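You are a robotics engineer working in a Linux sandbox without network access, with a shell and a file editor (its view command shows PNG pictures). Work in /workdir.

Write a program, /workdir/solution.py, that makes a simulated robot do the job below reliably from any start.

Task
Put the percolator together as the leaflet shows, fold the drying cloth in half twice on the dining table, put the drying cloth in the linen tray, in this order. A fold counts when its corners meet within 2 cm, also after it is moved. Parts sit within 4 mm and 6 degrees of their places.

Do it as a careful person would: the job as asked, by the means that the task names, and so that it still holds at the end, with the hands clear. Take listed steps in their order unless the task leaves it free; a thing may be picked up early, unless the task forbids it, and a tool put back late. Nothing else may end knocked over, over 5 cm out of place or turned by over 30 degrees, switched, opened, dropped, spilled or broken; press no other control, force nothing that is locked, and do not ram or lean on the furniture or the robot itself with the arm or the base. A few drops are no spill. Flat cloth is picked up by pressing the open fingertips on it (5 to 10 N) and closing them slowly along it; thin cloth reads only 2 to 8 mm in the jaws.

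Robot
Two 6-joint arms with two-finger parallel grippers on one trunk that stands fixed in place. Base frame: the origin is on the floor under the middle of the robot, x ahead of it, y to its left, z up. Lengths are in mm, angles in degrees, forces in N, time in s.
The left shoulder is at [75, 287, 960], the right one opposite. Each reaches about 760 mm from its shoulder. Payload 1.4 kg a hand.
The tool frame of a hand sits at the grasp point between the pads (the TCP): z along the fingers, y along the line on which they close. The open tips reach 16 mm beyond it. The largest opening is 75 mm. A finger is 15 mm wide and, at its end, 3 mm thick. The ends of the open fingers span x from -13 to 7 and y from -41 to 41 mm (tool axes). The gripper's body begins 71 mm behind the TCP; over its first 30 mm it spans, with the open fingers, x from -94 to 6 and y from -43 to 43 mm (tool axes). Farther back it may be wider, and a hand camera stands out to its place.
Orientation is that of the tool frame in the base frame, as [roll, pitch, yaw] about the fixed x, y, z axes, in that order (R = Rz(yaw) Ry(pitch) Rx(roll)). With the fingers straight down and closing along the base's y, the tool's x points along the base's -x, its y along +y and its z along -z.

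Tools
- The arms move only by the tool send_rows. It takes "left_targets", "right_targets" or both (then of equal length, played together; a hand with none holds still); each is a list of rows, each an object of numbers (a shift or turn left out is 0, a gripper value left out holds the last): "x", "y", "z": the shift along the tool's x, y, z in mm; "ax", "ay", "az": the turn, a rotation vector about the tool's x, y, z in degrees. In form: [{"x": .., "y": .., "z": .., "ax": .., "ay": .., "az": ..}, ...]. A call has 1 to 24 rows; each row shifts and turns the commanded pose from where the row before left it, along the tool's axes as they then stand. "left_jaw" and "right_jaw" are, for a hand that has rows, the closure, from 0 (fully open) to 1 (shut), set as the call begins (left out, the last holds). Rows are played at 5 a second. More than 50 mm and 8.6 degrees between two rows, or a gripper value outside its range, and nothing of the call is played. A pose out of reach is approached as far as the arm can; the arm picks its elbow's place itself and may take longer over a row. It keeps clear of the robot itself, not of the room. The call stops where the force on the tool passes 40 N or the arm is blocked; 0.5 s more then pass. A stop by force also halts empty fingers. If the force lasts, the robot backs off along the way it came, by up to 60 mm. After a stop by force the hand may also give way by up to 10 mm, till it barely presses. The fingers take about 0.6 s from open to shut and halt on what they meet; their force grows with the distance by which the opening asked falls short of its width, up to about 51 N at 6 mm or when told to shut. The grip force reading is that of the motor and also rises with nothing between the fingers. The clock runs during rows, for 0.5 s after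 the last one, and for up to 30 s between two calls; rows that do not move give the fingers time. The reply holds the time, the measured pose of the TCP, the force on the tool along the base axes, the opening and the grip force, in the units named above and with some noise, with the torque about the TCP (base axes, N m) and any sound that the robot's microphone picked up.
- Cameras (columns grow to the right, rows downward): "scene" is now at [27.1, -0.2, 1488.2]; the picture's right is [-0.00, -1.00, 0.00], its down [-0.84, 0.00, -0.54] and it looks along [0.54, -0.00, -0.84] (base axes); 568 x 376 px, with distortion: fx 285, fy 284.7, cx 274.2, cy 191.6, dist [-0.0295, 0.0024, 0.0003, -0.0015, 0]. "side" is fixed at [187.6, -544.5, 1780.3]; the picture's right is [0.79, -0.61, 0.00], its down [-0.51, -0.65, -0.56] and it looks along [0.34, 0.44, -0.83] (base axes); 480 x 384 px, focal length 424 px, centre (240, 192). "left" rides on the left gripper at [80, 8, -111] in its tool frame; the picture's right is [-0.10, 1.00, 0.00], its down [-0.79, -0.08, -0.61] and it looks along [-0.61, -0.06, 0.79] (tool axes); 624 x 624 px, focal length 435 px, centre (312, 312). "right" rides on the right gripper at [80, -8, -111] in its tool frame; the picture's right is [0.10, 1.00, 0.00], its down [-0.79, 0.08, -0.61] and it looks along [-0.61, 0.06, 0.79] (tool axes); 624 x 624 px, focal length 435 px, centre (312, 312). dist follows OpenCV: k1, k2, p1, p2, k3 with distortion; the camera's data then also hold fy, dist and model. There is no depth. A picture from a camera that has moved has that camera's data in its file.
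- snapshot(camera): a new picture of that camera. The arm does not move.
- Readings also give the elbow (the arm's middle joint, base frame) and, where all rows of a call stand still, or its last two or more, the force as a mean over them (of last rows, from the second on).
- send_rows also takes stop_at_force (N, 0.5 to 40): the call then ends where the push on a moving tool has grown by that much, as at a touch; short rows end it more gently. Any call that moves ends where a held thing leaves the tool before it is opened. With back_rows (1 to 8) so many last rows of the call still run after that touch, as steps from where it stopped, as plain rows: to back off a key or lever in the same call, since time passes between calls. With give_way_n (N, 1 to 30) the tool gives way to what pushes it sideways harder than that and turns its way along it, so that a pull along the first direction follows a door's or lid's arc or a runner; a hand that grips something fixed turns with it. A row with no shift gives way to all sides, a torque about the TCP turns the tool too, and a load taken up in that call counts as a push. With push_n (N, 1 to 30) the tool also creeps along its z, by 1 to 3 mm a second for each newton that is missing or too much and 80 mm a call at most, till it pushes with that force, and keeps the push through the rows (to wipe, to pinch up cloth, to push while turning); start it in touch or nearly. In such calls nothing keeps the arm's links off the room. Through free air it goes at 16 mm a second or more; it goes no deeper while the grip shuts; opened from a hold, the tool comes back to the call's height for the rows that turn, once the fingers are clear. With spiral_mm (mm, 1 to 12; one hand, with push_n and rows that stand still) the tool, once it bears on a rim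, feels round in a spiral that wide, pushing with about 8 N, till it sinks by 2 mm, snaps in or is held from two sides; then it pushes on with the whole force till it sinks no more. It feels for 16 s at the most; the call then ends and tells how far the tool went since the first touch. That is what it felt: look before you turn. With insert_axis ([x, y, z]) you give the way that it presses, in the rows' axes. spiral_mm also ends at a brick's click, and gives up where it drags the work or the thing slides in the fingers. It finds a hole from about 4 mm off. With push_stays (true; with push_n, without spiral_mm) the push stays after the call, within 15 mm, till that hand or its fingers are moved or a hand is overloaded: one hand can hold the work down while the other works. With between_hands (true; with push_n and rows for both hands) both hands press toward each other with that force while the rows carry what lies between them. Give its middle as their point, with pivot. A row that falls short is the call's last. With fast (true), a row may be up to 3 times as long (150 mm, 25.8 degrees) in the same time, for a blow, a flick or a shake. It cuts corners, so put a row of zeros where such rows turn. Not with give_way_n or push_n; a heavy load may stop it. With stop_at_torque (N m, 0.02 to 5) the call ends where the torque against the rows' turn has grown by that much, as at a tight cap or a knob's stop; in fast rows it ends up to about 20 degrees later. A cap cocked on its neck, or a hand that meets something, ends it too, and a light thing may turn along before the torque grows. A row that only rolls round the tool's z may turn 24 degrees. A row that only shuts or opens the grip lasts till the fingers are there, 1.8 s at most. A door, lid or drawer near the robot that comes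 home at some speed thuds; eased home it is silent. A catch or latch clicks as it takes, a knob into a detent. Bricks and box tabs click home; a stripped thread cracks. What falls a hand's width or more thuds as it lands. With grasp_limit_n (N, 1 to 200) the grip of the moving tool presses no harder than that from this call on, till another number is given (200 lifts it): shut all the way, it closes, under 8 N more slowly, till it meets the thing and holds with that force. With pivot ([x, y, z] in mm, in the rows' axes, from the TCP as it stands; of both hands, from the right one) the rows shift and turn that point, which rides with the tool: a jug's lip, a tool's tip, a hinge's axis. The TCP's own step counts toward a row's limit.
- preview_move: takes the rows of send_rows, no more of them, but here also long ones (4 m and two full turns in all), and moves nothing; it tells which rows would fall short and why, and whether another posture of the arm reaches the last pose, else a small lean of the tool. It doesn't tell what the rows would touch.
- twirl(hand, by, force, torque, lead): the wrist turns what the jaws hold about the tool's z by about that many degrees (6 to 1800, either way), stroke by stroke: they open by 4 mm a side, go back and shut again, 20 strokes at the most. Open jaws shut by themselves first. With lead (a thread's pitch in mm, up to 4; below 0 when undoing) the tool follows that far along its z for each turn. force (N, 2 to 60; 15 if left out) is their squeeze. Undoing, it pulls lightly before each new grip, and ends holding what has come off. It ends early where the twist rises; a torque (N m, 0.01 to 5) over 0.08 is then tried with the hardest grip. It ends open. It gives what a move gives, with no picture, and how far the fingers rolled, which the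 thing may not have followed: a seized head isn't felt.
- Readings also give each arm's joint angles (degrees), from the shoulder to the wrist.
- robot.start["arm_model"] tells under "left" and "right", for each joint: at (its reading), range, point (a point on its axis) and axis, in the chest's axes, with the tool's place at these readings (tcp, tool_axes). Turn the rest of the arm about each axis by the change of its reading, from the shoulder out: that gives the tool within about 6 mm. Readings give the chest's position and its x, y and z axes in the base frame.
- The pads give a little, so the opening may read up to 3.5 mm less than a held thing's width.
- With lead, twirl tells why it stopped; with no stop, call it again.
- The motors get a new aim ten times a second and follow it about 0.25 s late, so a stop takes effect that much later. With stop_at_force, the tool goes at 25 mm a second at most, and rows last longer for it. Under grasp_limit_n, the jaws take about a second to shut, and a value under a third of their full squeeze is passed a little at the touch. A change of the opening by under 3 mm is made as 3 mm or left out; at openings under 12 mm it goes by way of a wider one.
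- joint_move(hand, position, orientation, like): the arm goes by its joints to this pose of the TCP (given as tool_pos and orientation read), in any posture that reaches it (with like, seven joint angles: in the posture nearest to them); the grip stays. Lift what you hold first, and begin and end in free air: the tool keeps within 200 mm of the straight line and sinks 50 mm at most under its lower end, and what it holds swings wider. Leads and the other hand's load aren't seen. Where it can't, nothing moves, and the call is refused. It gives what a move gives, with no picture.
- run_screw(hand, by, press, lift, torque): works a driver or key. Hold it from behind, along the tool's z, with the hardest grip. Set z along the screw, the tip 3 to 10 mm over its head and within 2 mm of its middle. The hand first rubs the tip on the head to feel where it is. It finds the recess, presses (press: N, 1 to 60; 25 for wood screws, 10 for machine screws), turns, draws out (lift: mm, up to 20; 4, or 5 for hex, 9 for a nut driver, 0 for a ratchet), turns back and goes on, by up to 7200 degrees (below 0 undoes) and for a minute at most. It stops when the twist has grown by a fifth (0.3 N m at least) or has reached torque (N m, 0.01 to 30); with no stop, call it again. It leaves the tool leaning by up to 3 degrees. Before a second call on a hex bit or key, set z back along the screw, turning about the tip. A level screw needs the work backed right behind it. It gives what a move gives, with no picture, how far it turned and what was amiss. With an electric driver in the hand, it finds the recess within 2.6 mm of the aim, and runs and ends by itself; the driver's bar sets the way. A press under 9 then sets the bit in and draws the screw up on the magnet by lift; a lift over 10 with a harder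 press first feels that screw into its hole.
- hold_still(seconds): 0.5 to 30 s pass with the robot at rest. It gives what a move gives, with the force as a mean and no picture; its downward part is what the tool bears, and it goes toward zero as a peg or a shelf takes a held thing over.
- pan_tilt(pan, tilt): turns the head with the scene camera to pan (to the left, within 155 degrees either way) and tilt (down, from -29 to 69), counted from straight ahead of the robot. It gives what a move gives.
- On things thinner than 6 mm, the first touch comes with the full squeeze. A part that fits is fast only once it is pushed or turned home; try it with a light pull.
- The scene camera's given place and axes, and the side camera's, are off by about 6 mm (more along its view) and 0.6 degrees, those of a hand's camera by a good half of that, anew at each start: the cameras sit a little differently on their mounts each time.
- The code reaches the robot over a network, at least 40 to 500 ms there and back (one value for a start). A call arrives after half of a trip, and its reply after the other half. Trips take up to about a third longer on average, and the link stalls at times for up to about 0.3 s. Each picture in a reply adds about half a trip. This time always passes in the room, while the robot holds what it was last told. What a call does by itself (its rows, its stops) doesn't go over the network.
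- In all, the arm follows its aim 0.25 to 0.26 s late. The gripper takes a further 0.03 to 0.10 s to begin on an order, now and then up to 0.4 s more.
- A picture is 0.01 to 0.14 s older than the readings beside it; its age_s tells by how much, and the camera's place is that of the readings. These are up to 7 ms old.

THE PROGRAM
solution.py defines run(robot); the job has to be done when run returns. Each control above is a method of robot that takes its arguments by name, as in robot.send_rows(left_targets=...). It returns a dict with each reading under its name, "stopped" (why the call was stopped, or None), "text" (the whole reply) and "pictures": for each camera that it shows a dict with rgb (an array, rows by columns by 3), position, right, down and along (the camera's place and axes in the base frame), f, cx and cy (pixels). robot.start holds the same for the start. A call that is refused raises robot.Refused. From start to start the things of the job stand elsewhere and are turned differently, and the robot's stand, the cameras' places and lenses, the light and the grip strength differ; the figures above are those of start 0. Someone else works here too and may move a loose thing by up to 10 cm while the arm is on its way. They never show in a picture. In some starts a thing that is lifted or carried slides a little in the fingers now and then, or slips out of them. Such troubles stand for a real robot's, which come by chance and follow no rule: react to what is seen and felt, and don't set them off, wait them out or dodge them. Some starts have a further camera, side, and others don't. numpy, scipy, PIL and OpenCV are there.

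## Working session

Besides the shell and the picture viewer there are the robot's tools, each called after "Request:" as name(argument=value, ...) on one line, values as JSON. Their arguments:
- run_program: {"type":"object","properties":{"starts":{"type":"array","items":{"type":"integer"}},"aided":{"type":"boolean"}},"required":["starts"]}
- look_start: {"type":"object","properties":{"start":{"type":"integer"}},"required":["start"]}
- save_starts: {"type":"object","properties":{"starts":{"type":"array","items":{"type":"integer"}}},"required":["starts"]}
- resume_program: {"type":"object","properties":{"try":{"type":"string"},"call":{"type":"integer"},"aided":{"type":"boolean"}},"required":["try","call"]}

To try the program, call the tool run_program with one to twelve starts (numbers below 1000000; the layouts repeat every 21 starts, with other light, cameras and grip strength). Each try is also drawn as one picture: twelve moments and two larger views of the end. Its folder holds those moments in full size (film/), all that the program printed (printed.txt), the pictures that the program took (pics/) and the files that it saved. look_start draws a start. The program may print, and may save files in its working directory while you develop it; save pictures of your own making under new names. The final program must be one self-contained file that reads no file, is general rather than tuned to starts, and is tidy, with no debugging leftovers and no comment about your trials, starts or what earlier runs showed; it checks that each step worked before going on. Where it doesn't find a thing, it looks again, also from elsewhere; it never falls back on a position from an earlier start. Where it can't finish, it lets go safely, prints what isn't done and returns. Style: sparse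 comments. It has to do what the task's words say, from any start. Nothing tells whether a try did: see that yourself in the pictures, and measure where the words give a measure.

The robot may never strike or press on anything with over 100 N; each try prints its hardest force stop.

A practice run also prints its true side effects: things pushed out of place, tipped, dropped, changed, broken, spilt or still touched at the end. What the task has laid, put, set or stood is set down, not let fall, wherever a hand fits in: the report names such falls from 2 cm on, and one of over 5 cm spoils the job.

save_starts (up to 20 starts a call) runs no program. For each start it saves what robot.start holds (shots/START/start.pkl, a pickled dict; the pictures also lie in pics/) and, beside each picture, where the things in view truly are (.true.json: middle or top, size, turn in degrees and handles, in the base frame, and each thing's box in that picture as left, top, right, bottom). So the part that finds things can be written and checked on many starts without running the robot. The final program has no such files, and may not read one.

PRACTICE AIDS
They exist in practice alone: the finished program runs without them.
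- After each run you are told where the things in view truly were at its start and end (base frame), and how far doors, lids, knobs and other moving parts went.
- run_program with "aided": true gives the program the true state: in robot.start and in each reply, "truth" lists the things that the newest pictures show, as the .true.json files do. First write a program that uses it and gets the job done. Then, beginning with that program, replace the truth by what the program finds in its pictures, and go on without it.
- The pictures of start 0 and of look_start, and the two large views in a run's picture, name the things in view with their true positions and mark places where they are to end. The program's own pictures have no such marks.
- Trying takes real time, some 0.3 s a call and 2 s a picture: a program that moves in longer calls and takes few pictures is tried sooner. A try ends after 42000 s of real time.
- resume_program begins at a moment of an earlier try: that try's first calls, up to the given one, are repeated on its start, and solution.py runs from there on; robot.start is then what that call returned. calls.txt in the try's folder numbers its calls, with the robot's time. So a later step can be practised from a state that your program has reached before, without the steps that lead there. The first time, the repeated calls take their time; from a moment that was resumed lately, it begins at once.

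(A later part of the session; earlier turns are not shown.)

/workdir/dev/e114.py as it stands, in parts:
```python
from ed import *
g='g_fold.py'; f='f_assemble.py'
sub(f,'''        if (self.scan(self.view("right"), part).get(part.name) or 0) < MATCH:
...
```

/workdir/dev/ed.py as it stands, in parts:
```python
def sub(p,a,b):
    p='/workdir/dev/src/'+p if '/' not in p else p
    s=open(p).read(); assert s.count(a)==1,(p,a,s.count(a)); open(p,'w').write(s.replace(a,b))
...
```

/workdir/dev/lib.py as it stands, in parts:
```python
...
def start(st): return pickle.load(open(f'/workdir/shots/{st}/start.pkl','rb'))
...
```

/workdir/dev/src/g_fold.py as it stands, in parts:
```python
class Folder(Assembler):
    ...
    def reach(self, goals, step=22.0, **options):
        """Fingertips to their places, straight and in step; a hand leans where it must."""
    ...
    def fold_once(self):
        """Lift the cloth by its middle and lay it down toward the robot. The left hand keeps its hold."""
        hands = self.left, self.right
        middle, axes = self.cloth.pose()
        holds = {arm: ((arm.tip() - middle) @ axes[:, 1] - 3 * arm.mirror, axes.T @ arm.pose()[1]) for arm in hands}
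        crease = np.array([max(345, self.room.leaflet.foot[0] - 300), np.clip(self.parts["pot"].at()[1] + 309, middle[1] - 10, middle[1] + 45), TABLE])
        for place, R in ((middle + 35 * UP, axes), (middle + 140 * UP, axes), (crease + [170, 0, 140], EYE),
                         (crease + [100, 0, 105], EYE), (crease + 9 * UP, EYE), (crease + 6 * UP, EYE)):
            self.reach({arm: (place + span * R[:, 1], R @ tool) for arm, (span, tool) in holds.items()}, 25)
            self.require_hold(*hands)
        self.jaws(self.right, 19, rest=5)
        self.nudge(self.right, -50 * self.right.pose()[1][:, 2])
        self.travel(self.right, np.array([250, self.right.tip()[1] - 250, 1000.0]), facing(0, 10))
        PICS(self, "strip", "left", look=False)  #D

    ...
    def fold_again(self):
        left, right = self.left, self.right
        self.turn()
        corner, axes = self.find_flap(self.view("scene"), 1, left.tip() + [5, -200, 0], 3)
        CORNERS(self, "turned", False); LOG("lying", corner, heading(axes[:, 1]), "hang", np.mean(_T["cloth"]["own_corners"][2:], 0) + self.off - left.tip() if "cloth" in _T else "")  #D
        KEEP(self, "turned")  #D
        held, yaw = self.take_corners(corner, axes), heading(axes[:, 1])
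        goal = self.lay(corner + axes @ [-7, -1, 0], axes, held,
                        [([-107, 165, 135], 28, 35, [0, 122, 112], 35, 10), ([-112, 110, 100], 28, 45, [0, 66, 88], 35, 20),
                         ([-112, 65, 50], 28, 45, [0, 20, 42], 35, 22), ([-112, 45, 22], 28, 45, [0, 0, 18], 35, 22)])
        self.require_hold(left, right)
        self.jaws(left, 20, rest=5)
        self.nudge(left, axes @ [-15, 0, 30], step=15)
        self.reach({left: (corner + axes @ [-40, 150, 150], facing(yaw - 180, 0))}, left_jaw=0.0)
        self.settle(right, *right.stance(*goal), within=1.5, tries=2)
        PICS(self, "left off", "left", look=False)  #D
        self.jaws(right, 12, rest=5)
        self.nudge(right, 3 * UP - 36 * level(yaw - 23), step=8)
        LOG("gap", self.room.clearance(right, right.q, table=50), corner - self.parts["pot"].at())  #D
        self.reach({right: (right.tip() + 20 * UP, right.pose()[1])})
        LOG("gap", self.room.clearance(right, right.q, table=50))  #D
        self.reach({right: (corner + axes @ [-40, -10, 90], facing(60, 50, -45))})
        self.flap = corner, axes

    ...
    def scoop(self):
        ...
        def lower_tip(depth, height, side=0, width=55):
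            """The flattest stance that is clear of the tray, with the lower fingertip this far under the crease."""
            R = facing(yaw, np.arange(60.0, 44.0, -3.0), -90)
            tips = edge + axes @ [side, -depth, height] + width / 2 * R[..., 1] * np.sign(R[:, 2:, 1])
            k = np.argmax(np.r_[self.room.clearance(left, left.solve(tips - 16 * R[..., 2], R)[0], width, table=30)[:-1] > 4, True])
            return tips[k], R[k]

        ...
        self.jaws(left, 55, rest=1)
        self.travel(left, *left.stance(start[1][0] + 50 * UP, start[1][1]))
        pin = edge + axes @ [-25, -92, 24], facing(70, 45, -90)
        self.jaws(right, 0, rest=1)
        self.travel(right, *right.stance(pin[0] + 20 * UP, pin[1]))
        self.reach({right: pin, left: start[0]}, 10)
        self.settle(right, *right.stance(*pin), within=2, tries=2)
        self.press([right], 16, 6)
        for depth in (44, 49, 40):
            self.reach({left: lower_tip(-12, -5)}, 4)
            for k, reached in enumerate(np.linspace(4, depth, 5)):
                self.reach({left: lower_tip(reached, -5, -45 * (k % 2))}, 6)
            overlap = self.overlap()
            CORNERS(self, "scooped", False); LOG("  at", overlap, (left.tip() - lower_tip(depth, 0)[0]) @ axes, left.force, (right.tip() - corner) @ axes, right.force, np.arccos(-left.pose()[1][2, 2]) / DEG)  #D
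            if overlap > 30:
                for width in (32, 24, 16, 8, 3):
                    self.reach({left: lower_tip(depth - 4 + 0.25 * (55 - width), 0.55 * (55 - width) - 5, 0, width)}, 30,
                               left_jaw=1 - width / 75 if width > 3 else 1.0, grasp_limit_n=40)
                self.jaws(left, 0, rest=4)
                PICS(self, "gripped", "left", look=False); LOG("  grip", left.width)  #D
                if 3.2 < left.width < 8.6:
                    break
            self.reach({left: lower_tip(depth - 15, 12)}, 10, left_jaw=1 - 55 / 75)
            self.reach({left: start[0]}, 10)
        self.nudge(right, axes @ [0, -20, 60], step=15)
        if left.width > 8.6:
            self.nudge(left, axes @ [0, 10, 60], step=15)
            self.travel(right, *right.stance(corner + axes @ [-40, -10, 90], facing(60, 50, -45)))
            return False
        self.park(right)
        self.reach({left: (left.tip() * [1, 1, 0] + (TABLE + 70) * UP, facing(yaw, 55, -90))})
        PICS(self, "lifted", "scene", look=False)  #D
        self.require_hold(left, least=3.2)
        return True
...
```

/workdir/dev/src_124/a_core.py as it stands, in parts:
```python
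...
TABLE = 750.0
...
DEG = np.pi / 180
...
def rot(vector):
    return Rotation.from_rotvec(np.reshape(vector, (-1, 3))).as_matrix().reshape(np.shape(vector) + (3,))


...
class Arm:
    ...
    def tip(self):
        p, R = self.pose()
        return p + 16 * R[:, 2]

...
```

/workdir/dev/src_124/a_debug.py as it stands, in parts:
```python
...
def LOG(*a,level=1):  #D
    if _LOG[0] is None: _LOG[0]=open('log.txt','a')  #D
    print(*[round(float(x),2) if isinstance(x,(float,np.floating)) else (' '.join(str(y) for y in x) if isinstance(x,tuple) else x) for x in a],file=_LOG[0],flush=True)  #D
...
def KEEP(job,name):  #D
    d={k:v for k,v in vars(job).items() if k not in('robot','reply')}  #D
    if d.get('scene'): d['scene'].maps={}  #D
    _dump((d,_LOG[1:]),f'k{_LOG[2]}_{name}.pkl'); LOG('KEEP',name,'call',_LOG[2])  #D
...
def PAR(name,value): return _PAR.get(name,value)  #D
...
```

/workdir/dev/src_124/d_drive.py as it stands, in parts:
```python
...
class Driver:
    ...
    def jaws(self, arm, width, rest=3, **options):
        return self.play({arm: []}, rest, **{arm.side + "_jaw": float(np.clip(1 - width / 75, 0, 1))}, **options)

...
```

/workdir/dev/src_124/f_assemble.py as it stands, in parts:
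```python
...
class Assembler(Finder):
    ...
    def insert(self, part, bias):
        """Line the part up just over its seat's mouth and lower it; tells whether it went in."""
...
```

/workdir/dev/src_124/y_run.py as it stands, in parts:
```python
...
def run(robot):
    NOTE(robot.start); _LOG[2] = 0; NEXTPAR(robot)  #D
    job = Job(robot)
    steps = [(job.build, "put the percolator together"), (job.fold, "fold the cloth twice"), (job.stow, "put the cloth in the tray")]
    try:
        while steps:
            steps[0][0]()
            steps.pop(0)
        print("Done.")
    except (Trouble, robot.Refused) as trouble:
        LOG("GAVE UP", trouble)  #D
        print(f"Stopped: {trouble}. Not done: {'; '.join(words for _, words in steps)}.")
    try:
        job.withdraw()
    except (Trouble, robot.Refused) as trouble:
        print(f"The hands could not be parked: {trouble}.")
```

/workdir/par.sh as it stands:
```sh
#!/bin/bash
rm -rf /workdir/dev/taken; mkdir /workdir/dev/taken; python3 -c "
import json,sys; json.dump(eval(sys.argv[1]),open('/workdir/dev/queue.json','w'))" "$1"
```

```bash
cd /workdir && for d in runs/119_* runs/124_* runs/125_*; do echo -n "${d: -3} "; sed -n '/^SEATED lid/,/^KEEP assembled/p' $d/log.txt > /tmp/k.txt; echo -n "p$(grep '^plan' /tmp/k.txt | tail -1 | cut -d' ' -f2) tries $(grep -c '^try' /tmp/k.txt) "; grep "^   off" /tmp/k.txt | tail -5 | sed -E 's/   off \[([^]]*)\] (\S+) tilt.* F (\S+) hand.*/[\1] \2 F\3/; s/(\.[0-9])[0-9]/\1/g; s/  */ /g; s/\[ /[/g' | tr '\n' '|'; grep "^   off" /tmp/k.txt | sed -n '1p;$p' | sed -E 's/.*hand \[ *(\S+) +\S+ +(\S+) *\].*/h \1 \2/' | tr '\n' ' '; echo; done
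```

```text
147 p tries 0 
148 p10.0 tries 1 [-0.4 1.5] 158.4 F-0.2|[-0.0 1.3] 156.3 F-1.0|[-0.0 0.0] 156.8 F0.6|[-0.4 -0.1] 145.7 F0.0|[0.7 0.0] 144.5 F0.2|h 3.11 -0.41 h 2.91 -0.18 
149 p10.0 tries 1 [0.5 2.0] 160.4 F0.4|[-0.1 1.7] 153.8 F0.0|[-0.1 -0.3] 158.0 F-0.6|[0.3 -0.0] 146.3 F-0.5|[0.6 0.1] 144.8 F2.3|h 2.45 -0.19 h 2.77 -0.55 
150 p10.0 tries 1 [1.1 -0.2] 157.6 F0.8|[0.1 -0.2] 155.0 F-0.1|[0.1 -0.1] 147.1 F0.3|[0.3 0.2] 145.9 F2.3|[0.2 0.2] 145.9 F4.2|h 2.9 -0.33 h 2.79 0.11 
151 p30.0 tries 1 [1.1 -0.5] 156.3 F-0.3|[-0.1 -0.3] 153.9 F-0.4|[2.1 0.1] 148.5 F0.8|[2.3 0.3] 147.1 F3.3|[2.9 0.3] 145.5 F3.2|h 10.13 0.22 h 9.82 0.24 
152 p30.0 tries 1 [0.3 -0.3] 156.4 F0.3|[1.1 -0.1] 156.8 F0.4|[-0.8 -0.0] 153.3 F0.3|[1.5 0.4] 148.6 F-0.3|[2.4 0.7] 144.3 F1.2|h 11.95 4.06 h 11.87 4.07 
153 p15.0 tries 1 [-0.3 -1.0] 156.2 F-1.0|[0.6 -0.8] 157.3 F-0.7|[-0.3 0.5] 154.7 F-0.6|[1.2 0.6] 147.8 F0.0|[0.9 0.6] 144.1 F1.8|h 6.13 -0.96 h 6.17 -0.84 
154 p tries 0 
155 p10.0 tries 1 [-0.6 0.9] 155.3 F-0.2|[1.2 1.1] 160.2 F0.5|[0.1 -0.2] 153.5 F-0.6|[-0.3 0.1 ] 145.8 F0.0|[-0.0 0.1] 145.6 F3.1|h 4.21 -0.57 h 3.91 0.09 
156 p10.0 tries 1 [1.4 -0.7] 157.9 F0.2|[-0.6 -1.0] 153.4 F0.9|[0.1 -0.3] 157.6 F0.5|[0.4 -0.1] 147.1 F0.8|[0.3 -0.0] 144.5 F1.3|h 2.18 -0.28 h 2.01 0.09 
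157 p5.0 tries 1 [-2.3 1.9] 157.5 F-0.3|[0.1 0.4] 159.0 F0.2|[-0.2 0.2] 154.5 F0.1|[-0.6 -0.6] 147.2 F0.4|[-0.7 -0.4] 145.4 F2.0|h 2.81 -0.48 h 0.97 0.37 
158 p tries 0 
158 p10.0 tries 1 [1.3 -0.4] 157.4 F0.8|[-0.6 0.2] 155.0 F-0.1|[0.3 0.4] 156.5 F0.6|[0.1 0.1] 147.2 F-0.5|[0.2 0.0] 144.7 F2.3|h 1.52 -0.69 h 1.34 -0.11 
159 p10.0 tries 1 [0.4 -0.2] 156.3 F-0.1|[-0.5 -0.5] 153.3 F-0.3|[-0.6 -0.6] 156.1 F-0.7|[-0.4 -0.5] 147.7 F0.8|[-0.4 -0.6 ] 145.1 F2.3|h 2.11 -0.85 h 2.02 -0.37 
160 p10.0 tries 1 [-0.2 -0.4] 155.2 F0.7|[-0.3 -0.3] 155.3 F-0.8|[0.3 -0. ] 156.3 F0.4|[0.2 0.0] 147.2 F-0.4|[0.9 -0.2] 144.3 F2.6|h 3.56 -0.46 h 3.77 -0.82 
161 p10.0 tries 1 [-0.5 -0.3] 155.0 F-0.3|[-0.7 -0.2 ] 156.8 F-0.3|[0.6 0.0] 157.1 F-0.3|[0.8 0.0] 155.8 F0.1|[0.5 -0.0] 145.7 F0.4|h 3.23 -0.24 h 3.11 -0.04 
162 p10.0 tries 1 [-0.4 0.2] 153.0 F-0.1|[-0.4 0.2] 156.3 F-0.4|[0.0 -0.0] 156.7 F-0.1|[0.1 -0.0] 146.4 F-0.4|[0.4 -0.0] 145.6 F2.8|h 4.08 -0.4 h 4.02 -0.17 
163 p10.0 tries 1 [-0.9 -0.3] 152.8 F-0.2|[0.1 -0.8] 160.7 F-0.3|[-0.0 -0.3] 152.4 F-1.0|[0.7 -0.2] 146.4 F-0.3|[0.9 0.2] 144.1 F-0.9|h 4.48 -0.32 h 5.14 -0.91 
164 p10.0 tries 1 [-1.0 -0.6] 155.8 F0.8|[0.3 -1.7 ] 155.1 F-0.6|[0.1 0.5] 156.4 F-0.4|[0.8 0.5] 157.4 F0.1|[0.5 0.6] 145.1 F0.4|h 2.94 -0.2 h 2.79 0.5 
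165 p10.0 tries 1 [1.8 -0.5] 159.0 F-0.9|[-0.2 0.8] 152.9 F1.1|[-1.1 0.8] 155.1 F0.5|[-0.6 0.3] 148.9 F0.4|[-0.1 0.3] 145.0 F2.2|h 4.08 -0.35 h 4.15 -0.24 
166 p15.0 tries 1 [0.3 -0.6] 153.2 F-0.6|[-0.8 -0.4] 158.2 F0.0|[0.5 0.5] 152.5 F0.6|[0.8 -0.0] 148.8 F0.2|[0.6 -0.1] 145.6 F1.9|h 6.8 -1.37 h 5.05 0.88 
167 p10.0 tries 1 [-164.5 -33.2 ] 25.4 F-0.7|[-1.6 -6.8] 172.5 F0.1|[-1.3 3.8] 157.8 F0.1|[0.3 -0.1] 155.8 F-0.8|[0.5 0.0] 144.5 F-0.2|h 3.19 -0.29 h 3.19 -0.29 
168 p15.0 tries 1 [0.6 -0.0] 157.5 F0.6|[-0.2 -0.5] 154.7 F-0.4|[0.1 -0.6] 157.0 F1.0|[-0.8 -0.1] 145.7 F0.9|[0.3 -0.0] 144.6 F0.8|h 4.79 -0.38 h 4.86 -0.33 
169 p10.0 tries 1 [0.4 1.6] 159.6 F-0.2|[0.7 0.4] 158.7 F0.1|[-0.0 0.2] 153.9 F0.3|[0.7 0.3] 145.7 F-0.1|[1.3 0.3] 144.1 F1.2|h 5.56 2.65 h 5.43 2.55 
170 p10.0 tries 1 [-0.9 -0.7] 156.1 F-0.4|[0.6 -0.4] 156.5 F-0.5|[0.1 0.1] 155.7 F-0.3|[-0.3 0.0] 146.5 F0.3|[-0.3 -0.0] 144.9 F2.0|h 2.64 -0.69 h 2.53 -0.38 
171 p10.0 tries 2 [0.8 0.2] 159.5 F0.6|[0.8 0.4 ] 155.5 F-0.3|[-0.1 0.1] 155.7 F-0.5|[-0.1 0.1] 146.7 F0.2|[0.4 0.0] 145.4 F0.1|h 2.87 -0.6 h 2.63 -0.1 
172 p30.0 tries 1 [0.8 0.2] 157.0 F0.0|[-0.1 0. ] 155.7 F-0.6|[1.2 0. ] 148.2 F1.3|[1.5 -0.0] 147.7 F5.6|[1.7 -0.1] 147.9 F6.7|h 9.77 0.22 h 9.83 0.1 
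173 p35.0 tries 6 [1.1 -0.6] 157.5 F0.2|[0.3 -0.8] 155.9 F0.7|[0.5 0.2] 148.4 F-0.2|[0.9 0.5] 147.8 F4.3|[3.1 0.7 ] 148.2 F4.7|h 10.84 1.27 h 7.76 2.88 
174 p15.0 tries 1 [-1.1 0.2] 153.1 F1.2|[0.0 -0.3] 156.5 F0.2|[1.1 0.0] 149.8 F0.9|[0.8 0.3] 146.0 F2.4|[1.2 0.4 ] 144.1 F3.4|h 4.38 -0.64 h 4.47 -0.33 
175 p tries 0 
176 p10.0 tries 1 [-0.8 -5.1 ] 170.1 F-0.4|[1. 2.6] 160.5 F-1.0|[-0.3 2.4] 154.1 F0.9|[-0.3 -0.0] 155.0 F-0.4|[-0.9 -0.3] 145.4 F0.8|h 3.28 0.55 h 3.27 0.71 
177 p10.0 tries 1 [0.0 1.9] 159.9 F-0.2|[-0.1 0.7] 155.4 F-0.5|[0.2 0.3] 157.2 F0.0|[1.2 0.3 ] 146.6 F0.7|[1.4 0.2] 144.4 F1.1|h 4.08 -2.21 h 4.18 -1.13 
178 p10.0 tries 1 [-0.1 -0.4] 156.8 F0.6|[0.2 -0.2] 158.1 F-0.2|[0.5 0.3] 145.9 F0.8|[0.4 0.5 ] 145.7 F1.7|[0.5 0.5] 145.5 F5.5|h 3.56 -0.27 h 3.95 -0.75 
179 p10.0 tries 1 [-0.2 0.3] 156.1 F1.0|[-0.1 -0.3] 157.0 F-0.1|[-0.1 -0.6] 156.6 F0.1|[-0.1 -0.3 ] 147.1 F-0.5|[0.4 -0.2] 144.7 F2.3|h 2.69 -0.37 h 2.67 -0.22 
181 p10.0 tries 1 [-1.2 1.5] 176.6 F-0.9|[1.0 1.7] 161.1 F0.3|[0.1 -0.3 ] 152.2 F-0.3|[-0.2 -0.1] 147.5 F-0.5|[0.8 0.0] 144.9 F1.4|h 3.43 -0.96 h 3.19 -0.66 
183 p10.0 tries 1 [0.7 0.4] 158.3 F0.1|[-0.3 0.3] 153.1 F-0.3|[-0.4 -0.3] 158.2 F0.3|[0.4 -0.6 ] 155.6 F0.1|[0.4 -0.0] 144.7 F0.8|h 1.96 -0.47 h 2.45 -0.86 
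```

```bash
cd /workdir && grep -B8 -A6 "^STOP" runs/125_start175/log.txt | cut -c1-150; for d in runs/113_* runs/119_* runs/124_* runs/125_*; do awk -v d=${d: -3} '/^KEEP/{k=$2} /^plan [0-9]/{p=$2} /^   t /{ if(s){print d,k,"pitch",p,s,"|",prev,"->",$0; s=""}; prev=$0 } /^STOP.*right hand.*left the tool/{s=$4" "$5}' $d/log.txt | sed -E 's/  */ /g; s/(t [0-9.]+ r \[[^]]*\]) \[[^]]*\] \[[^]]*\] [0-9.]+/\1/g' ; done
```

```text
   t 529.1 r [ 671.9 -350.1  796.1] [1.9 1.7 1.9] [ 0.9  0.  -0.5] 48.8
miss [ 0.46 -0.64 -0.4 ]
   t 532.5 r [ 673.8 -349.8  799.2] [3.8 2.  5. ] [-0.1 -0.4  0.9] 28.5
width 28.5 26.4
   t 534.1 r [ 665.4 -348.5  812.6] [ -4.7   3.4 -11.4] [ 0.1  0.4 -1.4] 28.5
  v375 right lid:0.93
   off [ 173.33 -105.6 ] 13.44 tilt [ 2.32 -0.04] F -1.4 hand [ 8.25 -0.28  0.82] [-0.21 -0.18]
route 10 0 0.5 [10.95 20.  ]
STOP stopped in row 8 (right hand): the held thing left the tool; the commanded pose is now the measured one
   t 538.2 r [ 640.6 -303.4  995.7] [0. 0. 0.] [ 0.3 -0.5  0.6] 0.0
TROUBLE the right arm was stopped on its way: stopped in row 8 (right hand): the held thing left the tool; the commanded pose is now the measured one
   t 539.4 r [ 640.9 -303.7 1012.6] [0.  0.  6.4] [-0.6  0.3 -0.7] 0.0
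   t 541.2 r [ 640.7 -304.  1010.7] [-0.2 -0.3  4.5] [ 0.4 -0.4 -1. ] 74.7
KEEP lid call 378
route 0 0 38.7 [20. 20.]
135 cup pitch 30.0 row 5 | t 175.2 r [ 651.7 -266.5 814.5] -> t 178.9 r [ 640.6 -256.2 943.9]
146 stem pitch 20.0 row 3 | t 70.4 r [ 494.3 -326.6 948.2] -> t 72.6 r [ 495.9 -327.2 935.2]
147 cup pitch 15.0 row 7 | t 145.9 r [ 310.7 -329.5 817.3] -> t 149.4 r [ 370.5 -323.1 961.5]
154 stem pitch 25.0 row 5 | t 43.5 r [ 413.6 -371.3 895.2] -> t 45.5 r [ 433. -349. 1015.1]
154 plate pitch 10.0 row 9 | t 202.2 r [ 334.7 -225.9 796.8] -> t 205.4 r [ 453.9 -228. 936.5]
157 stem pitch 15.0 row 6 | t 47.2 r [ 531.6 -308.6 893.6] -> t 49.3 r [ 521.2 -276.4 1015.8]
157 spring pitch 25.0 row 6 | t 124.1 r [ 607.5 -175.5 792.3] -> t 126.1 r [ 570.9 -164.8 929.8]
157 lid pitch 45.0 row 4 | t 264.6 r [ 694.2 -255.3 812.1] -> t 267.6 r [ 688.7 -247. 934.8]
157 knob pitch 10.0 row 11 | t 318.4 r [ 275.3 -279.5 802.8] -> t 322.1 r [ 390.7 -211.6 978.2]
165 lid pitch 30.0 row 8 | t 195.1 r [ 631.4 -388.6 813.8] -> t 198.2 r [ 593.8 -365.6 998.2]
166 lid pitch 30.0 row 4 | t 242.8 r [ 618.6 -491.7 799.2] -> t 245.2 r [ 617.9 -491.6 828.4]
170 cup pitch 5.0 row 4 | t 155.4 r [ 235.4 -431.9 821.5] -> t 157.7 r [ 237.4 -437.4 920.9]
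173 cup pitch 10.0 row 4 | t 132.1 r [ 293.9 -334.8 791.8] -> t 134.7 r [ 293.7 -335.7 821.8]
174 stem pitch 25.0 row 7 | t 49.2 r [ 505.2 -403.9 893.2] -> t 52.0 r [ 507.7 -343.2 1009.3]
175 lid pitch 40.0 row 8 | t 534.1 r [ 665.4 -348.5 812.6] -> t 538.2 r [ 640.6 -303.4 995.7]
183 stem pitch 45.0 row 13 | t 53.9 r [ 681. -370.9 893.6] -> t 57.3 r [ 436.5 -354.3 1007. ]
183 plate pitch 10.0 row 4 | t 233.3 r [ 279.4 -350. 798.1] -> t 235.1 r [ 281.1 -351.8 897.5]
```

```bash
cd /workdir/dev && cat > /tmp/e.py <<'EOF'
import sys
sys.path.insert(0,'/workdir/dev')
from ed import *
sub('g_fold.py','''        self.jaws(self.right, 19, rest=5)
''','''        if PAR("tip", 40): self.reach({self.right: (self.right.tip() * [1, 1, 0] + [PAR("tx", 0), 0, TABLE + PAR("tz", 11)], rot([0, -PAR("tip", 40) * DEG, 0]) @ holds[self.right][1])})
        self.jaws(self.right, 19, rest=5)
''')
sub('g_fold.py','''        KEEP(self, "turned")  #D
''','''        KEEP(self, "turned")  #D
        if PAR("stop", 0) == 2: raise SystemExit  #D
''')
sub('g_fold.py','''        for depth in (44, 49, 40):
            self.reach({left: lower_tip(-12, -5)}, 4)''','''        depth = 46
        for least in (36, 36, 32):
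            self.reach({left: lower_tip(-12, -5)}, 4)''')
sub('g_fold.py','if overlap > 30:','if overlap > least:')
sub('g_fold.py','''            self.reach({left: start[0]}, 10)
''','''            self.reach({left: start[0]}, 10)
            depth += np.clip(45 - overlap, 1, 6)
''')
sub('y_run.py','''    except (Trouble, robot.Refused) as trouble:
        LOG("GAVE''','''    except SystemExit: return  #D
    except (Trouble, robot.Refused) as trouble:
        LOG("GAVE''')
EOF
python3 /tmp/e.py; python3 build.py; cd ..; ./par.sh "{'all':dict(fake=1,stop=2),'15':[dict(tip=0),dict(tip=40),dict(tip=40),dict(tip=55,tz=13),dict(tip=25,tz=10)],'*':[dict(tip=40),dict(tip=55,tz=13)]}"
```

```text
2257 lines
```

Request:
run_program(starts=[15,36,57,78,99,6,27,18,39,13,9,2], aided=true)

```text
start 15: the program ran to its end; ended at 103 s after 65 calls; force stops 0; side effects: drying towel is still touched; picture: runs/126_start15/film.png
truly, at the start (base frame, mm): coffee pot middle [435.0, -353.0, 807.0], turned 12.0 degrees; pump stem middle [692.0, -374.0, 815.0], turned 28.0 degrees; copper spring middle [301.0, -282.0, 760.0], turned 6.0 degrees; coffee filter cup middle [345.0, -510.0, 770.0], turned -155.0 degrees; spreader plate middle [282.0, -351.0, 757.0], turned 24.0 degrees; coffee pot lid middle [573.0, -501.0, 773.0], turned 179.0 degrees; amber knob middle [295.0, -421.0, 765.0], turned -81.0 degrees; drying cloth middle [457.0, -56.0, 751.0], its own corners [[312.0, -263.0, 751.0], [593.0, -261.0, 751.0], [596.0, 142.0, 751.0], [314.0, 140.0, 751.0]], 100% lying open; dining table top [521.0, -70.0, 750.0], turned -90.0 degrees; linen tray top [491.0, 305.0, 757.0], turned -108.0 degrees; linen tray middle [491.0, 305.0, 765.0],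 turned -108.0 degrees
truly, at the end (base frame, mm): coffee pot middle [435.0, -353.0, 807.0], turned 12.0 degrees; pump stem middle [692.0, -374.0, 815.0], turned 28.0 degrees; copper spring middle [301.0, -282.0, 760.0], turned 6.0 degrees; coffee filter cup middle [345.0, -510.0, 770.0], turned -155.0 degrees; spreader plate middle [282.0, -351.0, 757.0], turned 24.0 degrees; coffee pot lid middle [573.0, -501.0, 773.0], turned 179.0 degrees; amber knob middle [295.0, -421.0, 765.0], turned -81.0 degrees; drying cloth middle [410.0, 14.0, 812.0], its own corners [[423.0, -132.0, 751.0], [439.0, -127.0, 751.0], [443.0, -8.0, 829.0], [444.0, -12.0, 829.0]], 27% lying open; dining table top [521.0, -70.0, 750.0], turned -90.0 degrees; linen tray top [491.0, 305.0, 757.0], turned -108.0 degrees; linen tray middle [491.0, 305.0, 765.0], turned -108.0 degrees; leaflet middle [717.0, -74.0, 883.0], turned -90.0 degrees

start 36: the program ran to its end; ended at 97 s after 59 calls; force stops 0; side effects: drying towel is still touched; picture: runs/126_start36/film.png
truly, at the start (base frame, mm): coffee pot middle [435.0, -353.0, 807.0], turned 12.0 degrees; pump stem middle [692.0, -374.0, 815.0], turned 28.0 degrees; copper spring middle [301.0, -282.0, 760.0], turned 6.0 degrees; coffee filter cup middle [345.0, -510.0, 770.0], turned -155.0 degrees; spreader plate middle [282.0, -351.0, 757.0], turned 24.0 degrees; coffee pot lid middle [573.0, -501.0, 773.0], turned 179.0 degrees; amber knob middle [295.0, -421.0, 765.0], turned -81.0 degrees; drying cloth middle [457.0, -56.0, 751.0], its own corners [[312.0, -263.0, 751.0], [593.0, -261.0, 751.0], [596.0, 142.0, 751.0], [314.0, 140.0, 751.0]], 100% lying open; dining table top [521.0, -70.0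, 750.0], turned -90.0 degrees; linen tray top [491.0, 305.0, 757.0], turned -108.0 degrees; linen tray middle [491.0, 305.0, 765.0], turned -108.0 degrees
truly, at the end (base frame, mm): coffee pot middle [435.0, -353.0, 807.0], turned 12.0 degrees; pump stem middle [692.0, -374.0, 815.0], turned 28.0 degrees; copper spring middle [301.0, -282.0, 760.0], turned 6.0 degrees; coffee filter cup middle [345.0, -510.0, 770.0], turned -155.0 degrees; spreader plate middle [282.0, -351.0, 757.0], turned 24.0 degrees; coffee pot lid middle [573.0, -501.0, 773.0], turned 179.0 degrees; amber knob middle [295.0, -421.0, 765.0], turned -81.0 degrees; drying cloth middle [414.0, 15.0, 811.0], its own corners [[429.0, -132.0, 751.0], [440.0, -128.0, 752.0], [444.0, -4.0, 828.0], [445.0, -10.0, 828.0]], 27% lying open; dining table top [521.0, -70.0, 750.0], turned -90.0 degrees; linen tray top [491.0, 305.0, 757.0], turned -108.0 degrees; linen tray middle [491.0, 305.0, 765.0], turned -108.0 degrees; leaflet middle [717.0, -74.0, 883.0], turned -90.0 degrees

start 57: the program ran to its end; ended at 105 s after 64 calls; force stops 0; side effects: drying towel is still touched; picture: runs/126_start57/film.png
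truly, at the start (base frame, mm): coffee pot middle [435.0, -353.0, 807.0], turned 12.0 degrees; pump stem middle [692.0, -374.0, 815.0], turned 28.0 degrees; copper spring middle [301.0, -282.0, 760.0], turned 6.0 degrees; coffee filter cup middle [345.0, -510.0, 770.0], turned -155.0 degrees; spreader plate middle [282.0, -351.0, 757.0], turned 24.0 degrees; coffee pot lid middle [573.0, -501.0, 773.0], turned 179.0 degrees; amber knob middle [295.0, -421.0, 765.0], turned -81.0 degrees; drying cloth middle [457.0, -56.0, 751.0], its own corners [[312.0, -263.0, 751.0], [593.0, -261.0, 751.0], [596.0, 142.0, 751.0], [314.0, 140.0, 751.0]], 100% lying open; dining table top [521.0, -70.0, 750.0], turned -90.0 degrees; linen tray top [491.0, 305.0, 757.0], turned -108.0 degrees; linen tray middle [491.0, 305.0, 765.0], turned -108.0 degrees
truly, at the end (base frame, mm): coffee pot middle [435.0, -353.0, 807.0], turned 12.0 degrees; pump stem middle [692.0, -374.0, 815.0], turned 28.0 degrees; copper spring middle [301.0, -282.0, 760.0], turned 6.0 degrees; coffee filter cup middle [345.0, -510.0, 770.0], turned -155.0 degrees; spreader plate middle [282.0, -351.0, 757.0], turned 24.0 degrees; coffee pot lid middle [573.0, -501.0, 773.0], turned 179.0 degrees; amber knob middle [295.0, -421.0, 765.0], turned -81.0 degrees; drying cloth middle [407.0, 13.0, 811.0], its own corners [[424.0, -133.0, 751.0], [438.0, -127.0, 751.0], [431.0, -10.0, 830.0], [433.0, -13.0, 831.0]], 26% lying open; dining table top [521.0, -70.0, 750.0], turned -90.0 degrees; linen tray top [491.0, 305.0, 757.0], turned -108.0 degrees; linen tray middle [491.0, 305.0, 765.0], turned -108.0 degrees; leaflet middle [717.0, -74.0, 883.0], turned -90.0 degrees

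start 78: the program ran to its end; ended at 105 s after 65 calls; force stops 0; side effects: drying towel is still touched; picture: runs/126_start78/film.png
truly, at the start (base frame, mm): coffee pot middle [435.0, -353.0, 807.0], turned 12.0 degrees; pump stem middle [692.0, -374.0, 815.0], turned 28.0 degrees; copper spring middle [301.0, -282.0, 760.0], turned 6.0 degrees; coffee filter cup middle [345.0, -510.0, 770.0], turned -155.0 degrees; spreader plate middle [282.0, -351.0, 757.0], turned 24.0 degrees; coffee pot lid middle [573.0, -501.0, 773.0], turned 179.0 degrees; amber knob middle [295.0, -421.0, 765.0], turned -81.0 degrees; drying cloth middle [457.0, -56.0, 751.0], its own corners [[312.0, -263.0, 751.0], [593.0, -261.0, 751.0], [596.0, 142.0, 751.0], [314.0, 140.0, 751.0]], 100% lying open; dining table top [521.0, -70.0, 750.0], turned -90.0 degrees; linen tray top [491.0, 305.0, 757.0], turned -108.0 degrees; linen tray middle [491.0, 305.0, 765.0], turned -108.0 degrees
truly, at the end (base frame, mm): coffee pot middle [435.0, -353.0, 807.0], turned 12.0 degrees; pump stem middle [692.0, -374.0, 815.0], turned 28.0 degrees; copper spring middle [301.0, -282.0, 760.0], turned 6.0 degrees; coffee filter cup middle [345.0, -510.0, 770.0], turned -155.0 degrees; spreader plate middle [282.0, -351.0, 757.0], turned 24.0 degrees; coffee pot lid middle [573.0, -501.0, 773.0], turned 179.0 degrees; amber knob middle [295.0, -421.0, 765.0], turned -81.0 degrees; drying cloth middle [419.0, 7.0, 811.0], its own corners [[442.0, -139.0, 751.0], [447.0, -133.0, 753.0], [445.0, -13.0, 827.0], [447.0, -19.0, 828.0]], 26% lying open; dining table top [521.0, -70.0, 750.0], turned -90.0 degrees; linen tray top [491.0, 305.0, 757.0], turned -108.0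 degrees; linen tray middle [491.0, 305.0, 765.0], turned -108.0 degrees; leaflet middle [717.0, -74.0, 883.0], turned -90.0 degrees

start 99: the program ran to its end; ended at 130 s after 69 calls; force stops 0; side effects: drying towel is still touched; picture: runs/126_start99/film.png
truly, at the start (base frame, mm): coffee pot middle [435.0, -353.0, 807.0], turned 12.0 degrees; pump stem middle [692.0, -374.0, 815.0], turned 28.0 degrees; copper spring middle [301.0, -282.0, 760.0], turned 6.0 degrees; coffee filter cup middle [345.0, -510.0, 770.0], turned -155.0 degrees; spreader plate middle [282.0, -351.0, 757.0], turned 24.0 degrees; coffee pot lid middle [573.0, -501.0, 773.0], turned 179.0 degrees; amber knob middle [295.0, -421.0, 765.0], turned -81.0 degrees; drying cloth middle [457.0, -56.0, 751.0], its own corners [[312.0, -263.0, 751.0], [593.0, -261.0, 751.0], [596.0, 142.0, 751.0], [314.0, 140.0, 751.0]], 100% lying open; dining table top [521.0, -70.0, 750.0], turned -90.0 degrees; linen tray top [491.0, 305.0, 757.0], turned -108.0 degrees; linen tray middle [491.0, 305.0, 765.0], turned -108.0 degrees
truly, at the end (base frame, mm): coffee pot middle [435.0, -353.0, 807.0], turned 12.0 degrees; pump stem middle [692.0, -374.0, 815.0], turned 28.0 degrees; copper spring middle [301.0, -282.0, 760.0], turned 6.0 degrees; coffee filter cup middle [345.0, -510.0, 770.0], turned -155.0 degrees; spreader plate middle [282.0, -351.0, 757.0], turned 24.0 degrees; coffee pot lid middle [573.0, -501.0, 773.0], turned 179.0 degrees; amber knob middle [295.0, -421.0, 765.0], turned -81.0 degrees; drying cloth middle [412.0, 10.0, 810.0], its own corners [[432.0, -136.0, 751.0], [436.0, -131.0, 753.0], [437.0, -11.0, 827.0], [439.0, -18.0, 828.0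]], 26% lying open; dining table top [521.0, -70.0, 750.0], turned -90.0 degrees; linen tray top [491.0, 305.0, 757.0], turned -108.0 degrees; linen tray middle [491.0, 305.0, 765.0], turned -108.0 degrees; leaflet middle [717.0, -74.0, 883.0], turned -90.0 degrees

start 6: the program ran to its end; ended at 109 s after 62 calls; force stops 0; side effects: drying towel is still touched; picture: runs/126_start6/film.png
truly, at the start (base frame, mm): coffee pot middle [487.0, -236.0, 807.0], turned 3.0 degrees; pump stem middle [512.0, -406.0, 815.0], turned 93.0 degrees; copper spring middle [496.0, -329.0, 760.0], turned 169.0 degrees; coffee filter cup middle [375.0, -390.0, 770.0], turned 106.0 degrees; spreader plate middle [342.0, -212.0, 757.0], turned 168.0 degrees; coffee pot lid middle [645.0, -381.0, 773.0], turned 155.0 degrees; amber knob middle [322.0, -305.0, 765.0], turned 36.0 degrees; drying cloth middle [475.0, 41.0, 751.0], its own corners [[326.0, -164.0, 751.0], [608.0, -166.0, 751.0], [617.0, 237.0, 751.0], [335.0, 239.0, 751.0]], 100% lying open; dining table top [571.0, 30.0, 750.0], turned -90.0 degrees; linen tray top [556.0, 380.0, 757.0], turned -96.0 degrees
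truly, at the end (base frame, mm): coffee pot middle [487.0, -236.0, 807.0], turned 3.0 degrees; pump stem middle [512.0, -406.0, 815.0], turned 93.0 degrees; copper spring middle [496.0, -329.0, 760.0], turned 169.0 degrees; coffee filter cup middle [375.0, -390.0, 770.0], turned 106.0 degrees; spreader plate middle [342.0, -212.0, 757.0], turned 168.0 degrees; coffee pot lid middle [645.0, -381.0, 773.0], turned 155.0 degrees; amber knob middle [322.0, -305.0, 765.0], turned 36.0 degrees; drying cloth middle [428.0, 136.0, 812.0], its own corners [[450.0, -10.0, 751.0], [452.0, -4.0, 753.0], [455.0, 116.0, 828.0], [457.0, 109.0, 830.0]], 27% lying open; dining table top [571.0, 30.0, 750.0], turned -90.0 degrees; linen tray top [556.0, 380.0, 757.0], turned -96.0 degrees; linen tray middle [556.0, 380.0, 765.0], turned -96.0 degrees; leaflet middle [752.0, -44.0, 883.0], turned -83.0 degrees

start 27: the program ran to its end; ended at 108 s after 66 calls; force stops 0; side effects: drying towel is still touched; picture: runs/126_start27/film.png
truly, at the start (base frame, mm): coffee pot middle [487.0, -236.0, 807.0], turned 3.0 degrees; pump stem middle [512.0, -406.0, 815.0], turned 93.0 degrees; copper spring middle [496.0, -329.0, 760.0], turned 169.0 degrees; coffee filter cup middle [375.0, -390.0, 770.0], turned 106.0 degrees; spreader plate middle [342.0, -212.0, 757.0], turned 168.0 degrees; coffee pot lid middle [645.0, -381.0, 773.0], turned 155.0 degrees; amber knob middle [322.0, -305.0, 765.0], turned 36.0 degrees; drying cloth middle [475.0, 41.0, 751.0], its own corners [[326.0, -164.0, 751.0], [608.0, -166.0, 751.0], [617.0, 237.0, 751.0], [335.0, 239.0, 751.0]], 100% lying open; dining table top [571.0, 30.0, 750.0], turned -90.0 degrees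; linen tray top [556.0, 380.0, 757.0], turned -96.0 degrees
truly, at the end (base frame, mm): coffee pot middle [487.0, -236.0, 807.0], turned 3.0 degrees; pump stem middle [512.0, -406.0, 815.0], turned 93.0 degrees; copper spring middle [496.0, -329.0, 760.0], turned 169.0 degrees; coffee filter cup middle [375.0, -390.0, 770.0], turned 106.0 degrees; spreader plate middle [342.0, -212.0, 757.0], turned 168.0 degrees; coffee pot lid middle [645.0, -381.0, 773.0], turned 155.0 degrees; amber knob middle [322.0, -305.0, 765.0], turned 36.0 degrees; drying cloth middle [437.0, 138.0, 810.0], its own corners [[460.0, -8.0, 751.0], [464.0, -2.0, 753.0], [456.0, 116.0, 827.0], [460.0, 112.0, 826.0]], 27% lying open; dining table top [571.0, 30.0, 750.0], turned -90.0 degrees; linen tray top [556.0, 380.0, 757.0], turned -96.0 degrees; linen tray middle [556.0, 380.0, 765.0], turned -96.0 degrees; leaflet middle [752.0, -44.0, 883.0], turned -83.0 degrees

start 18: the program ran to its end; ended at 120 s after 65 calls; force stops 0; side effects: drying towel is still touched; picture: runs/126_start18/film.png
truly, at the start (base frame, mm): coffee pot middle [437.0, -325.0, 807.0], turned 0.0 degrees; pump stem middle [499.0, -453.0, 815.0], turned -41.0 degrees; copper spring middle [386.0, -228.0, 760.0], turned 151.0 degrees; coffee filter cup middle [295.0, -472.0, 770.0], turned 66.0 degrees; spreader plate middle [260.0, -292.0, 757.0], turned 141.0 degrees; coffee pot lid middle [645.0, -385.0, 773.0], turned 121.0 degrees; amber knob middle [284.0, -394.0, 765.0], turned 105.0 degrees; drying cloth middle [454.0, -6.0, 751.0], its own corners [[299.0, -206.0, 751.0], [580.0, -217.0, 751.0], [602.0, 185.0, 751.0], [320.0, 196.0, 751.0]], 100% lying open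; dining table top [521.0, -20.0, 750.0], turned -90.0 degrees; linen tray top [509.0, 374.0, 757.0], turned -81.0 degrees
truly, at the end (base frame, mm): coffee pot middle [437.0, -325.0, 807.0], turned 0.0 degrees; pump stem middle [499.0, -453.0, 815.0], turned -41.0 degrees; copper spring middle [386.0, -228.0, 760.0], turned 151.0 degrees; coffee filter cup middle [295.0, -472.0, 770.0], turned 66.0 degrees; spreader plate middle [260.0, -292.0, 757.0], turned 141.0 degrees; coffee pot lid middle [645.0, -385.0, 773.0], turned 121.0 degrees; amber knob middle [284.0, -394.0, 765.0], turned 105.0 degrees; drying cloth middle [408.0, 36.0, 812.0], its own corners [[433.0, -108.0, 751.0], [438.0, -102.0, 753.0], [433.0, 13.0, 829.0], [436.0, 10.0, 828.0]], 26% lying open; dining table top [521.0, -20.0, 750.0], turned -90.0 degrees; linen tray top [509.0, 374.0, 757.0], turned -81.0 degrees; leaflet middle [705.0, -58.0, 883.0], turned -88.0 degrees; linen tray middle [509.0, 374.0, 765.0], turned -81.0 degrees

start 39: the program ran to its end; ended at 106 s after 62 calls; force stops 0; side effects: drying towel is still touched; picture: runs/126_start39/film.png
truly, at the start (base frame, mm): coffee pot middle [437.0, -325.0, 807.0], turned 0.0 degrees; pump stem middle [499.0, -453.0, 815.0], turned -41.0 degrees; copper spring middle [386.0, -228.0, 760.0], turned 151.0 degrees; coffee filter cup middle [295.0, -472.0, 770.0], turned 66.0 degrees; spreader plate middle [260.0, -292.0, 757.0], turned 141.0 degrees; coffee pot lid middle [645.0, -385.0, 773.0], turned 121.0 degrees; amber knob middle [284.0, -394.0, 765.0], turned 105.0 degrees; drying cloth middle [454.0, -6.0, 751.0], its own corners [[299.0, -206.0, 751.0], [580.0, -217.0, 751.0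], [602.0, 185.0, 751.0], [320.0, 196.0, 751.0]], 100% lying open; dining table top [521.0, -20.0, 750.0], turned -90.0 degrees; linen tray top [509.0, 374.0, 757.0], turned -81.0 degrees
truly, at the end (base frame, mm): coffee pot middle [437.0, -325.0, 807.0], turned 0.0 degrees; pump stem middle [499.0, -453.0, 815.0], turned -41.0 degrees; copper spring middle [386.0, -228.0, 760.0], turned 151.0 degrees; coffee filter cup middle [295.0, -472.0, 770.0], turned 66.0 degrees; spreader plate middle [260.0, -292.0, 757.0], turned 141.0 degrees; coffee pot lid middle [645.0, -385.0, 773.0], turned 121.0 degrees; amber knob middle [284.0, -394.0, 765.0], turned 105.0 degrees; drying cloth middle [410.0, 42.0, 813.0], its own corners [[432.0, -103.0, 751.0], [437.0, -98.0, 753.0], [438.0, 22.0, 830.0], [440.0, 18.0, 829.0]], 27% lying open; dining table top [521.0, -20.0, 750.0], turned -90.0 degrees; linen tray top [509.0, 374.0, 757.0], turned -81.0 degrees; leaflet middle [705.0, -58.0, 883.0], turned -88.0 degrees; linen tray middle [509.0, 374.0, 765.0], turned -81.0 degrees

start 13: the program ran to its end; ended at 113 s after 66 calls; force stops 0; side effects: drying towel is still touched; picture: runs/126_start13/film.png
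truly, at the start (base frame, mm): coffee pot middle [439.0, -365.0, 807.0], turned 0.0 degrees; pump stem middle [422.0, -497.0, 815.0], turned -149.0 degrees; copper spring middle [591.0, -331.0, 760.0], turned -139.0 degrees; coffee filter cup middle [297.0, -524.0, 770.0], turned -81.0 degrees; spreader plate middle [298.0, -348.0, 757.0], turned -81.0 degrees; coffee pot lid middle [688.0, -450.0, 773.0], turned 131.0 degrees; amber knob middle [305.0, -447.0, 765.0], turned 81.0 degrees; drying cloth middle [438.0, -80.0, 751.0], its own corners [[284.0, -280.0, 751.0], [564.0, -290.0, 751.0], [586.0, 112.0, 751.0], [304.0, 122.0, 751.0]], 100% lying open; dining table top [521.0, -70.0, 750.0], turned -90.0 degrees; linen tray top [467.0, 276.0, 757.0], turned -96.0 degrees; linen tray middle [467.0, 276.0, 765.0], turned -96.0 degrees
truly, at the end (base frame, mm): coffee pot middle [439.0, -365.0, 807.0], turned 0.0 degrees; pump stem middle [422.0, -497.0, 815.0], turned -149.0 degrees; copper spring middle [591.0, -331.0, 760.0], turned -139.0 degrees; coffee filter cup middle [297.0, -524.0, 770.0], turned -81.0 degrees; spreader plate middle [298.0, -348.0, 757.0], turned -81.0 degrees; coffee pot lid middle [688.0, -450.0, 773.0], turned 131.0 degrees; amber knob middle [305.0, -447.0, 765.0], turned 81.0 degrees; drying cloth middle [408.0, 11.0, 810.0], its own corners [[431.0, -137.0, 751.0], [437.0, -131.0, 753.0], [426.0, -11.0, 828.0], [428.0, -19.0, 830.0]], 27% lying open; dining table top [521.0, -70.0, 750.0], turned -90.0 degrees; linen tray top [467.0, 276.0, 757.0], turned -96.0 degrees; linen tray middle [467.0, 276.0, 765.0], turned -96.0 degrees; leaflet middle [722.0, -108.0, 883.0], turned -89.0 degrees

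start 9: the program ran to its end; ended at 110 s after 65 calls; force stops 0; side effects: drying towel is still touched; picture: runs/126_start9/film.png
truly, at the start (base frame, mm): coffee pot middle [454.0, -232.0, 807.0], turned 1.0 degrees; pump stem middle [410.0, -376.0, 815.0], turned -79.0 degrees; copper spring middle [705.0, -376.0, 760.0], turned 97.0 degrees; coffee filter cup middle [659.0, -264.0, 770.0], turned -146.0 degrees; spreader plate middle [306.0, -292.0, 757.0], turned -115.0 degrees; coffee pot lid middle [537.0, -380.0, 773.0], turned -87.0 degrees; amber knob middle [322.0, -377.0, 765.0], turned -147.0 degrees; drying cloth middle [451.0, 44.0, 751.0], its own corners [[290.0, -150.0, 751.0], [570.0, -171.0, 751.0], [605.0, 230.0, 751.0], [325.0, 251.0, 751.0]], 100% lying open; dining table top [521.0, 30.0, 750.0], turned -90.0 degrees; linen tray top [528.0, 390.0, 757.0], turned -79.0 degrees
truly, at the end (base frame, mm): coffee pot middle [454.0, -232.0, 807.0], turned 1.0 degrees; pump stem middle [410.0, -376.0, 815.0], turned -79.0 degrees; copper spring middle [705.0, -376.0, 760.0], turned 97.0 degrees; coffee filter cup middle [659.0, -264.0, 770.0], turned -146.0 degrees; spreader plate middle [306.0, -292.0, 757.0], turned -115.0 degrees; coffee pot lid middle [537.0, -380.0, 773.0], turned -87.0 degrees; amber knob middle [322.0, -377.0, 765.0], turned -147.0 degrees; drying cloth middle [408.0, 137.0, 811.0], its own corners [[430.0, -7.0, 751.0], [433.0, -2.0, 753.0], [426.0, 117.0, 827.0], [424.0, 113.0, 827.0]], 26% lying open; dining table top [521.0, 30.0, 750.0], turned -90.0 degrees; linen tray top [528.0, 390.0, 757.0], turned -79.0 degrees; linen tray middle [528.0, 390.0, 765.0], turned -79.0 degrees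; leaflet middle [709.0, 15.0, 883.0], turned -90.0 degrees

start 2: the program ran to its end; ended at 102 s after 62 calls; force stops 0; side effects: drying towel is still touched; picture: runs/126_start2/film.png
truly, at the start (base frame, mm): coffee pot middle [456.0, -267.0, 807.0], turned -1.0 degrees; pump stem middle [338.0, -400.0, 815.0], turned 165.0 degrees; copper spring middle [645.0, -360.0, 760.0], turned 36.0 degrees; coffee filter cup middle [234.0, -426.0, 770.0], turned -76.0 degrees; spreader plate middle [266.0, -219.0, 757.0], turned 1.0 degrees; coffee pot lid middle [470.0, -401.0, 773.0], turned -155.0 degrees; amber knob middle [236.0, -337.0, 765.0], turned 2.0 degrees; drying cloth middle [375.0, 41.0, 751.0], its own corners [[226.0, -164.0, 751.0], [508.0, -166.0, 751.0], [517.0, 237.0, 751.0], [235.0, 239.0, 751.0]], 100% lying open; dining table top [471.0, 30.0, 750.0], turned -90.0 degrees; linen tray top [417.0, 411.0, 757.0], turned -99.0 degrees; leaflet middle [666.0, 38.0, 883.0], turned -87.0 degrees
truly, at the end (base frame, mm): coffee pot middle [531.0, -270.0, 807.0], turned -4.0 degrees; pump stem middle [338.0, -400.0, 815.0], turned 165.0 degrees; copper spring middle [645.0, -360.0, 760.0], turned 36.0 degrees; coffee filter cup middle [234.0, -426.0, 770.0], turned -76.0 degrees; spreader plate middle [266.0, -219.0, 757.0], turned 1.0 degrees; coffee pot lid middle [470.0, -401.0, 773.0], turned -155.0 degrees; amber knob middle [236.0, -337.0, 765.0], turned 2.0 degrees; drying cloth middle [412.0, 102.0, 811.0], its own corners [[435.0, -44.0, 751.0], [438.0, -39.0, 753.0], [441.0, 82.0, 827.0], [442.0, 78.0, 827.0]], 27% lying open; dining table top [471.0, 30.0, 750.0], turned -90.0 degrees; linen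 tray top [417.0, 411.0, 757.0], turned -99.0 degrees; leaflet middle [666.0, 38.0, 883.0], turned -87.0 degrees; linen tray middle [417.0, 411.0, 765.0], turned -99.0 degrees
```

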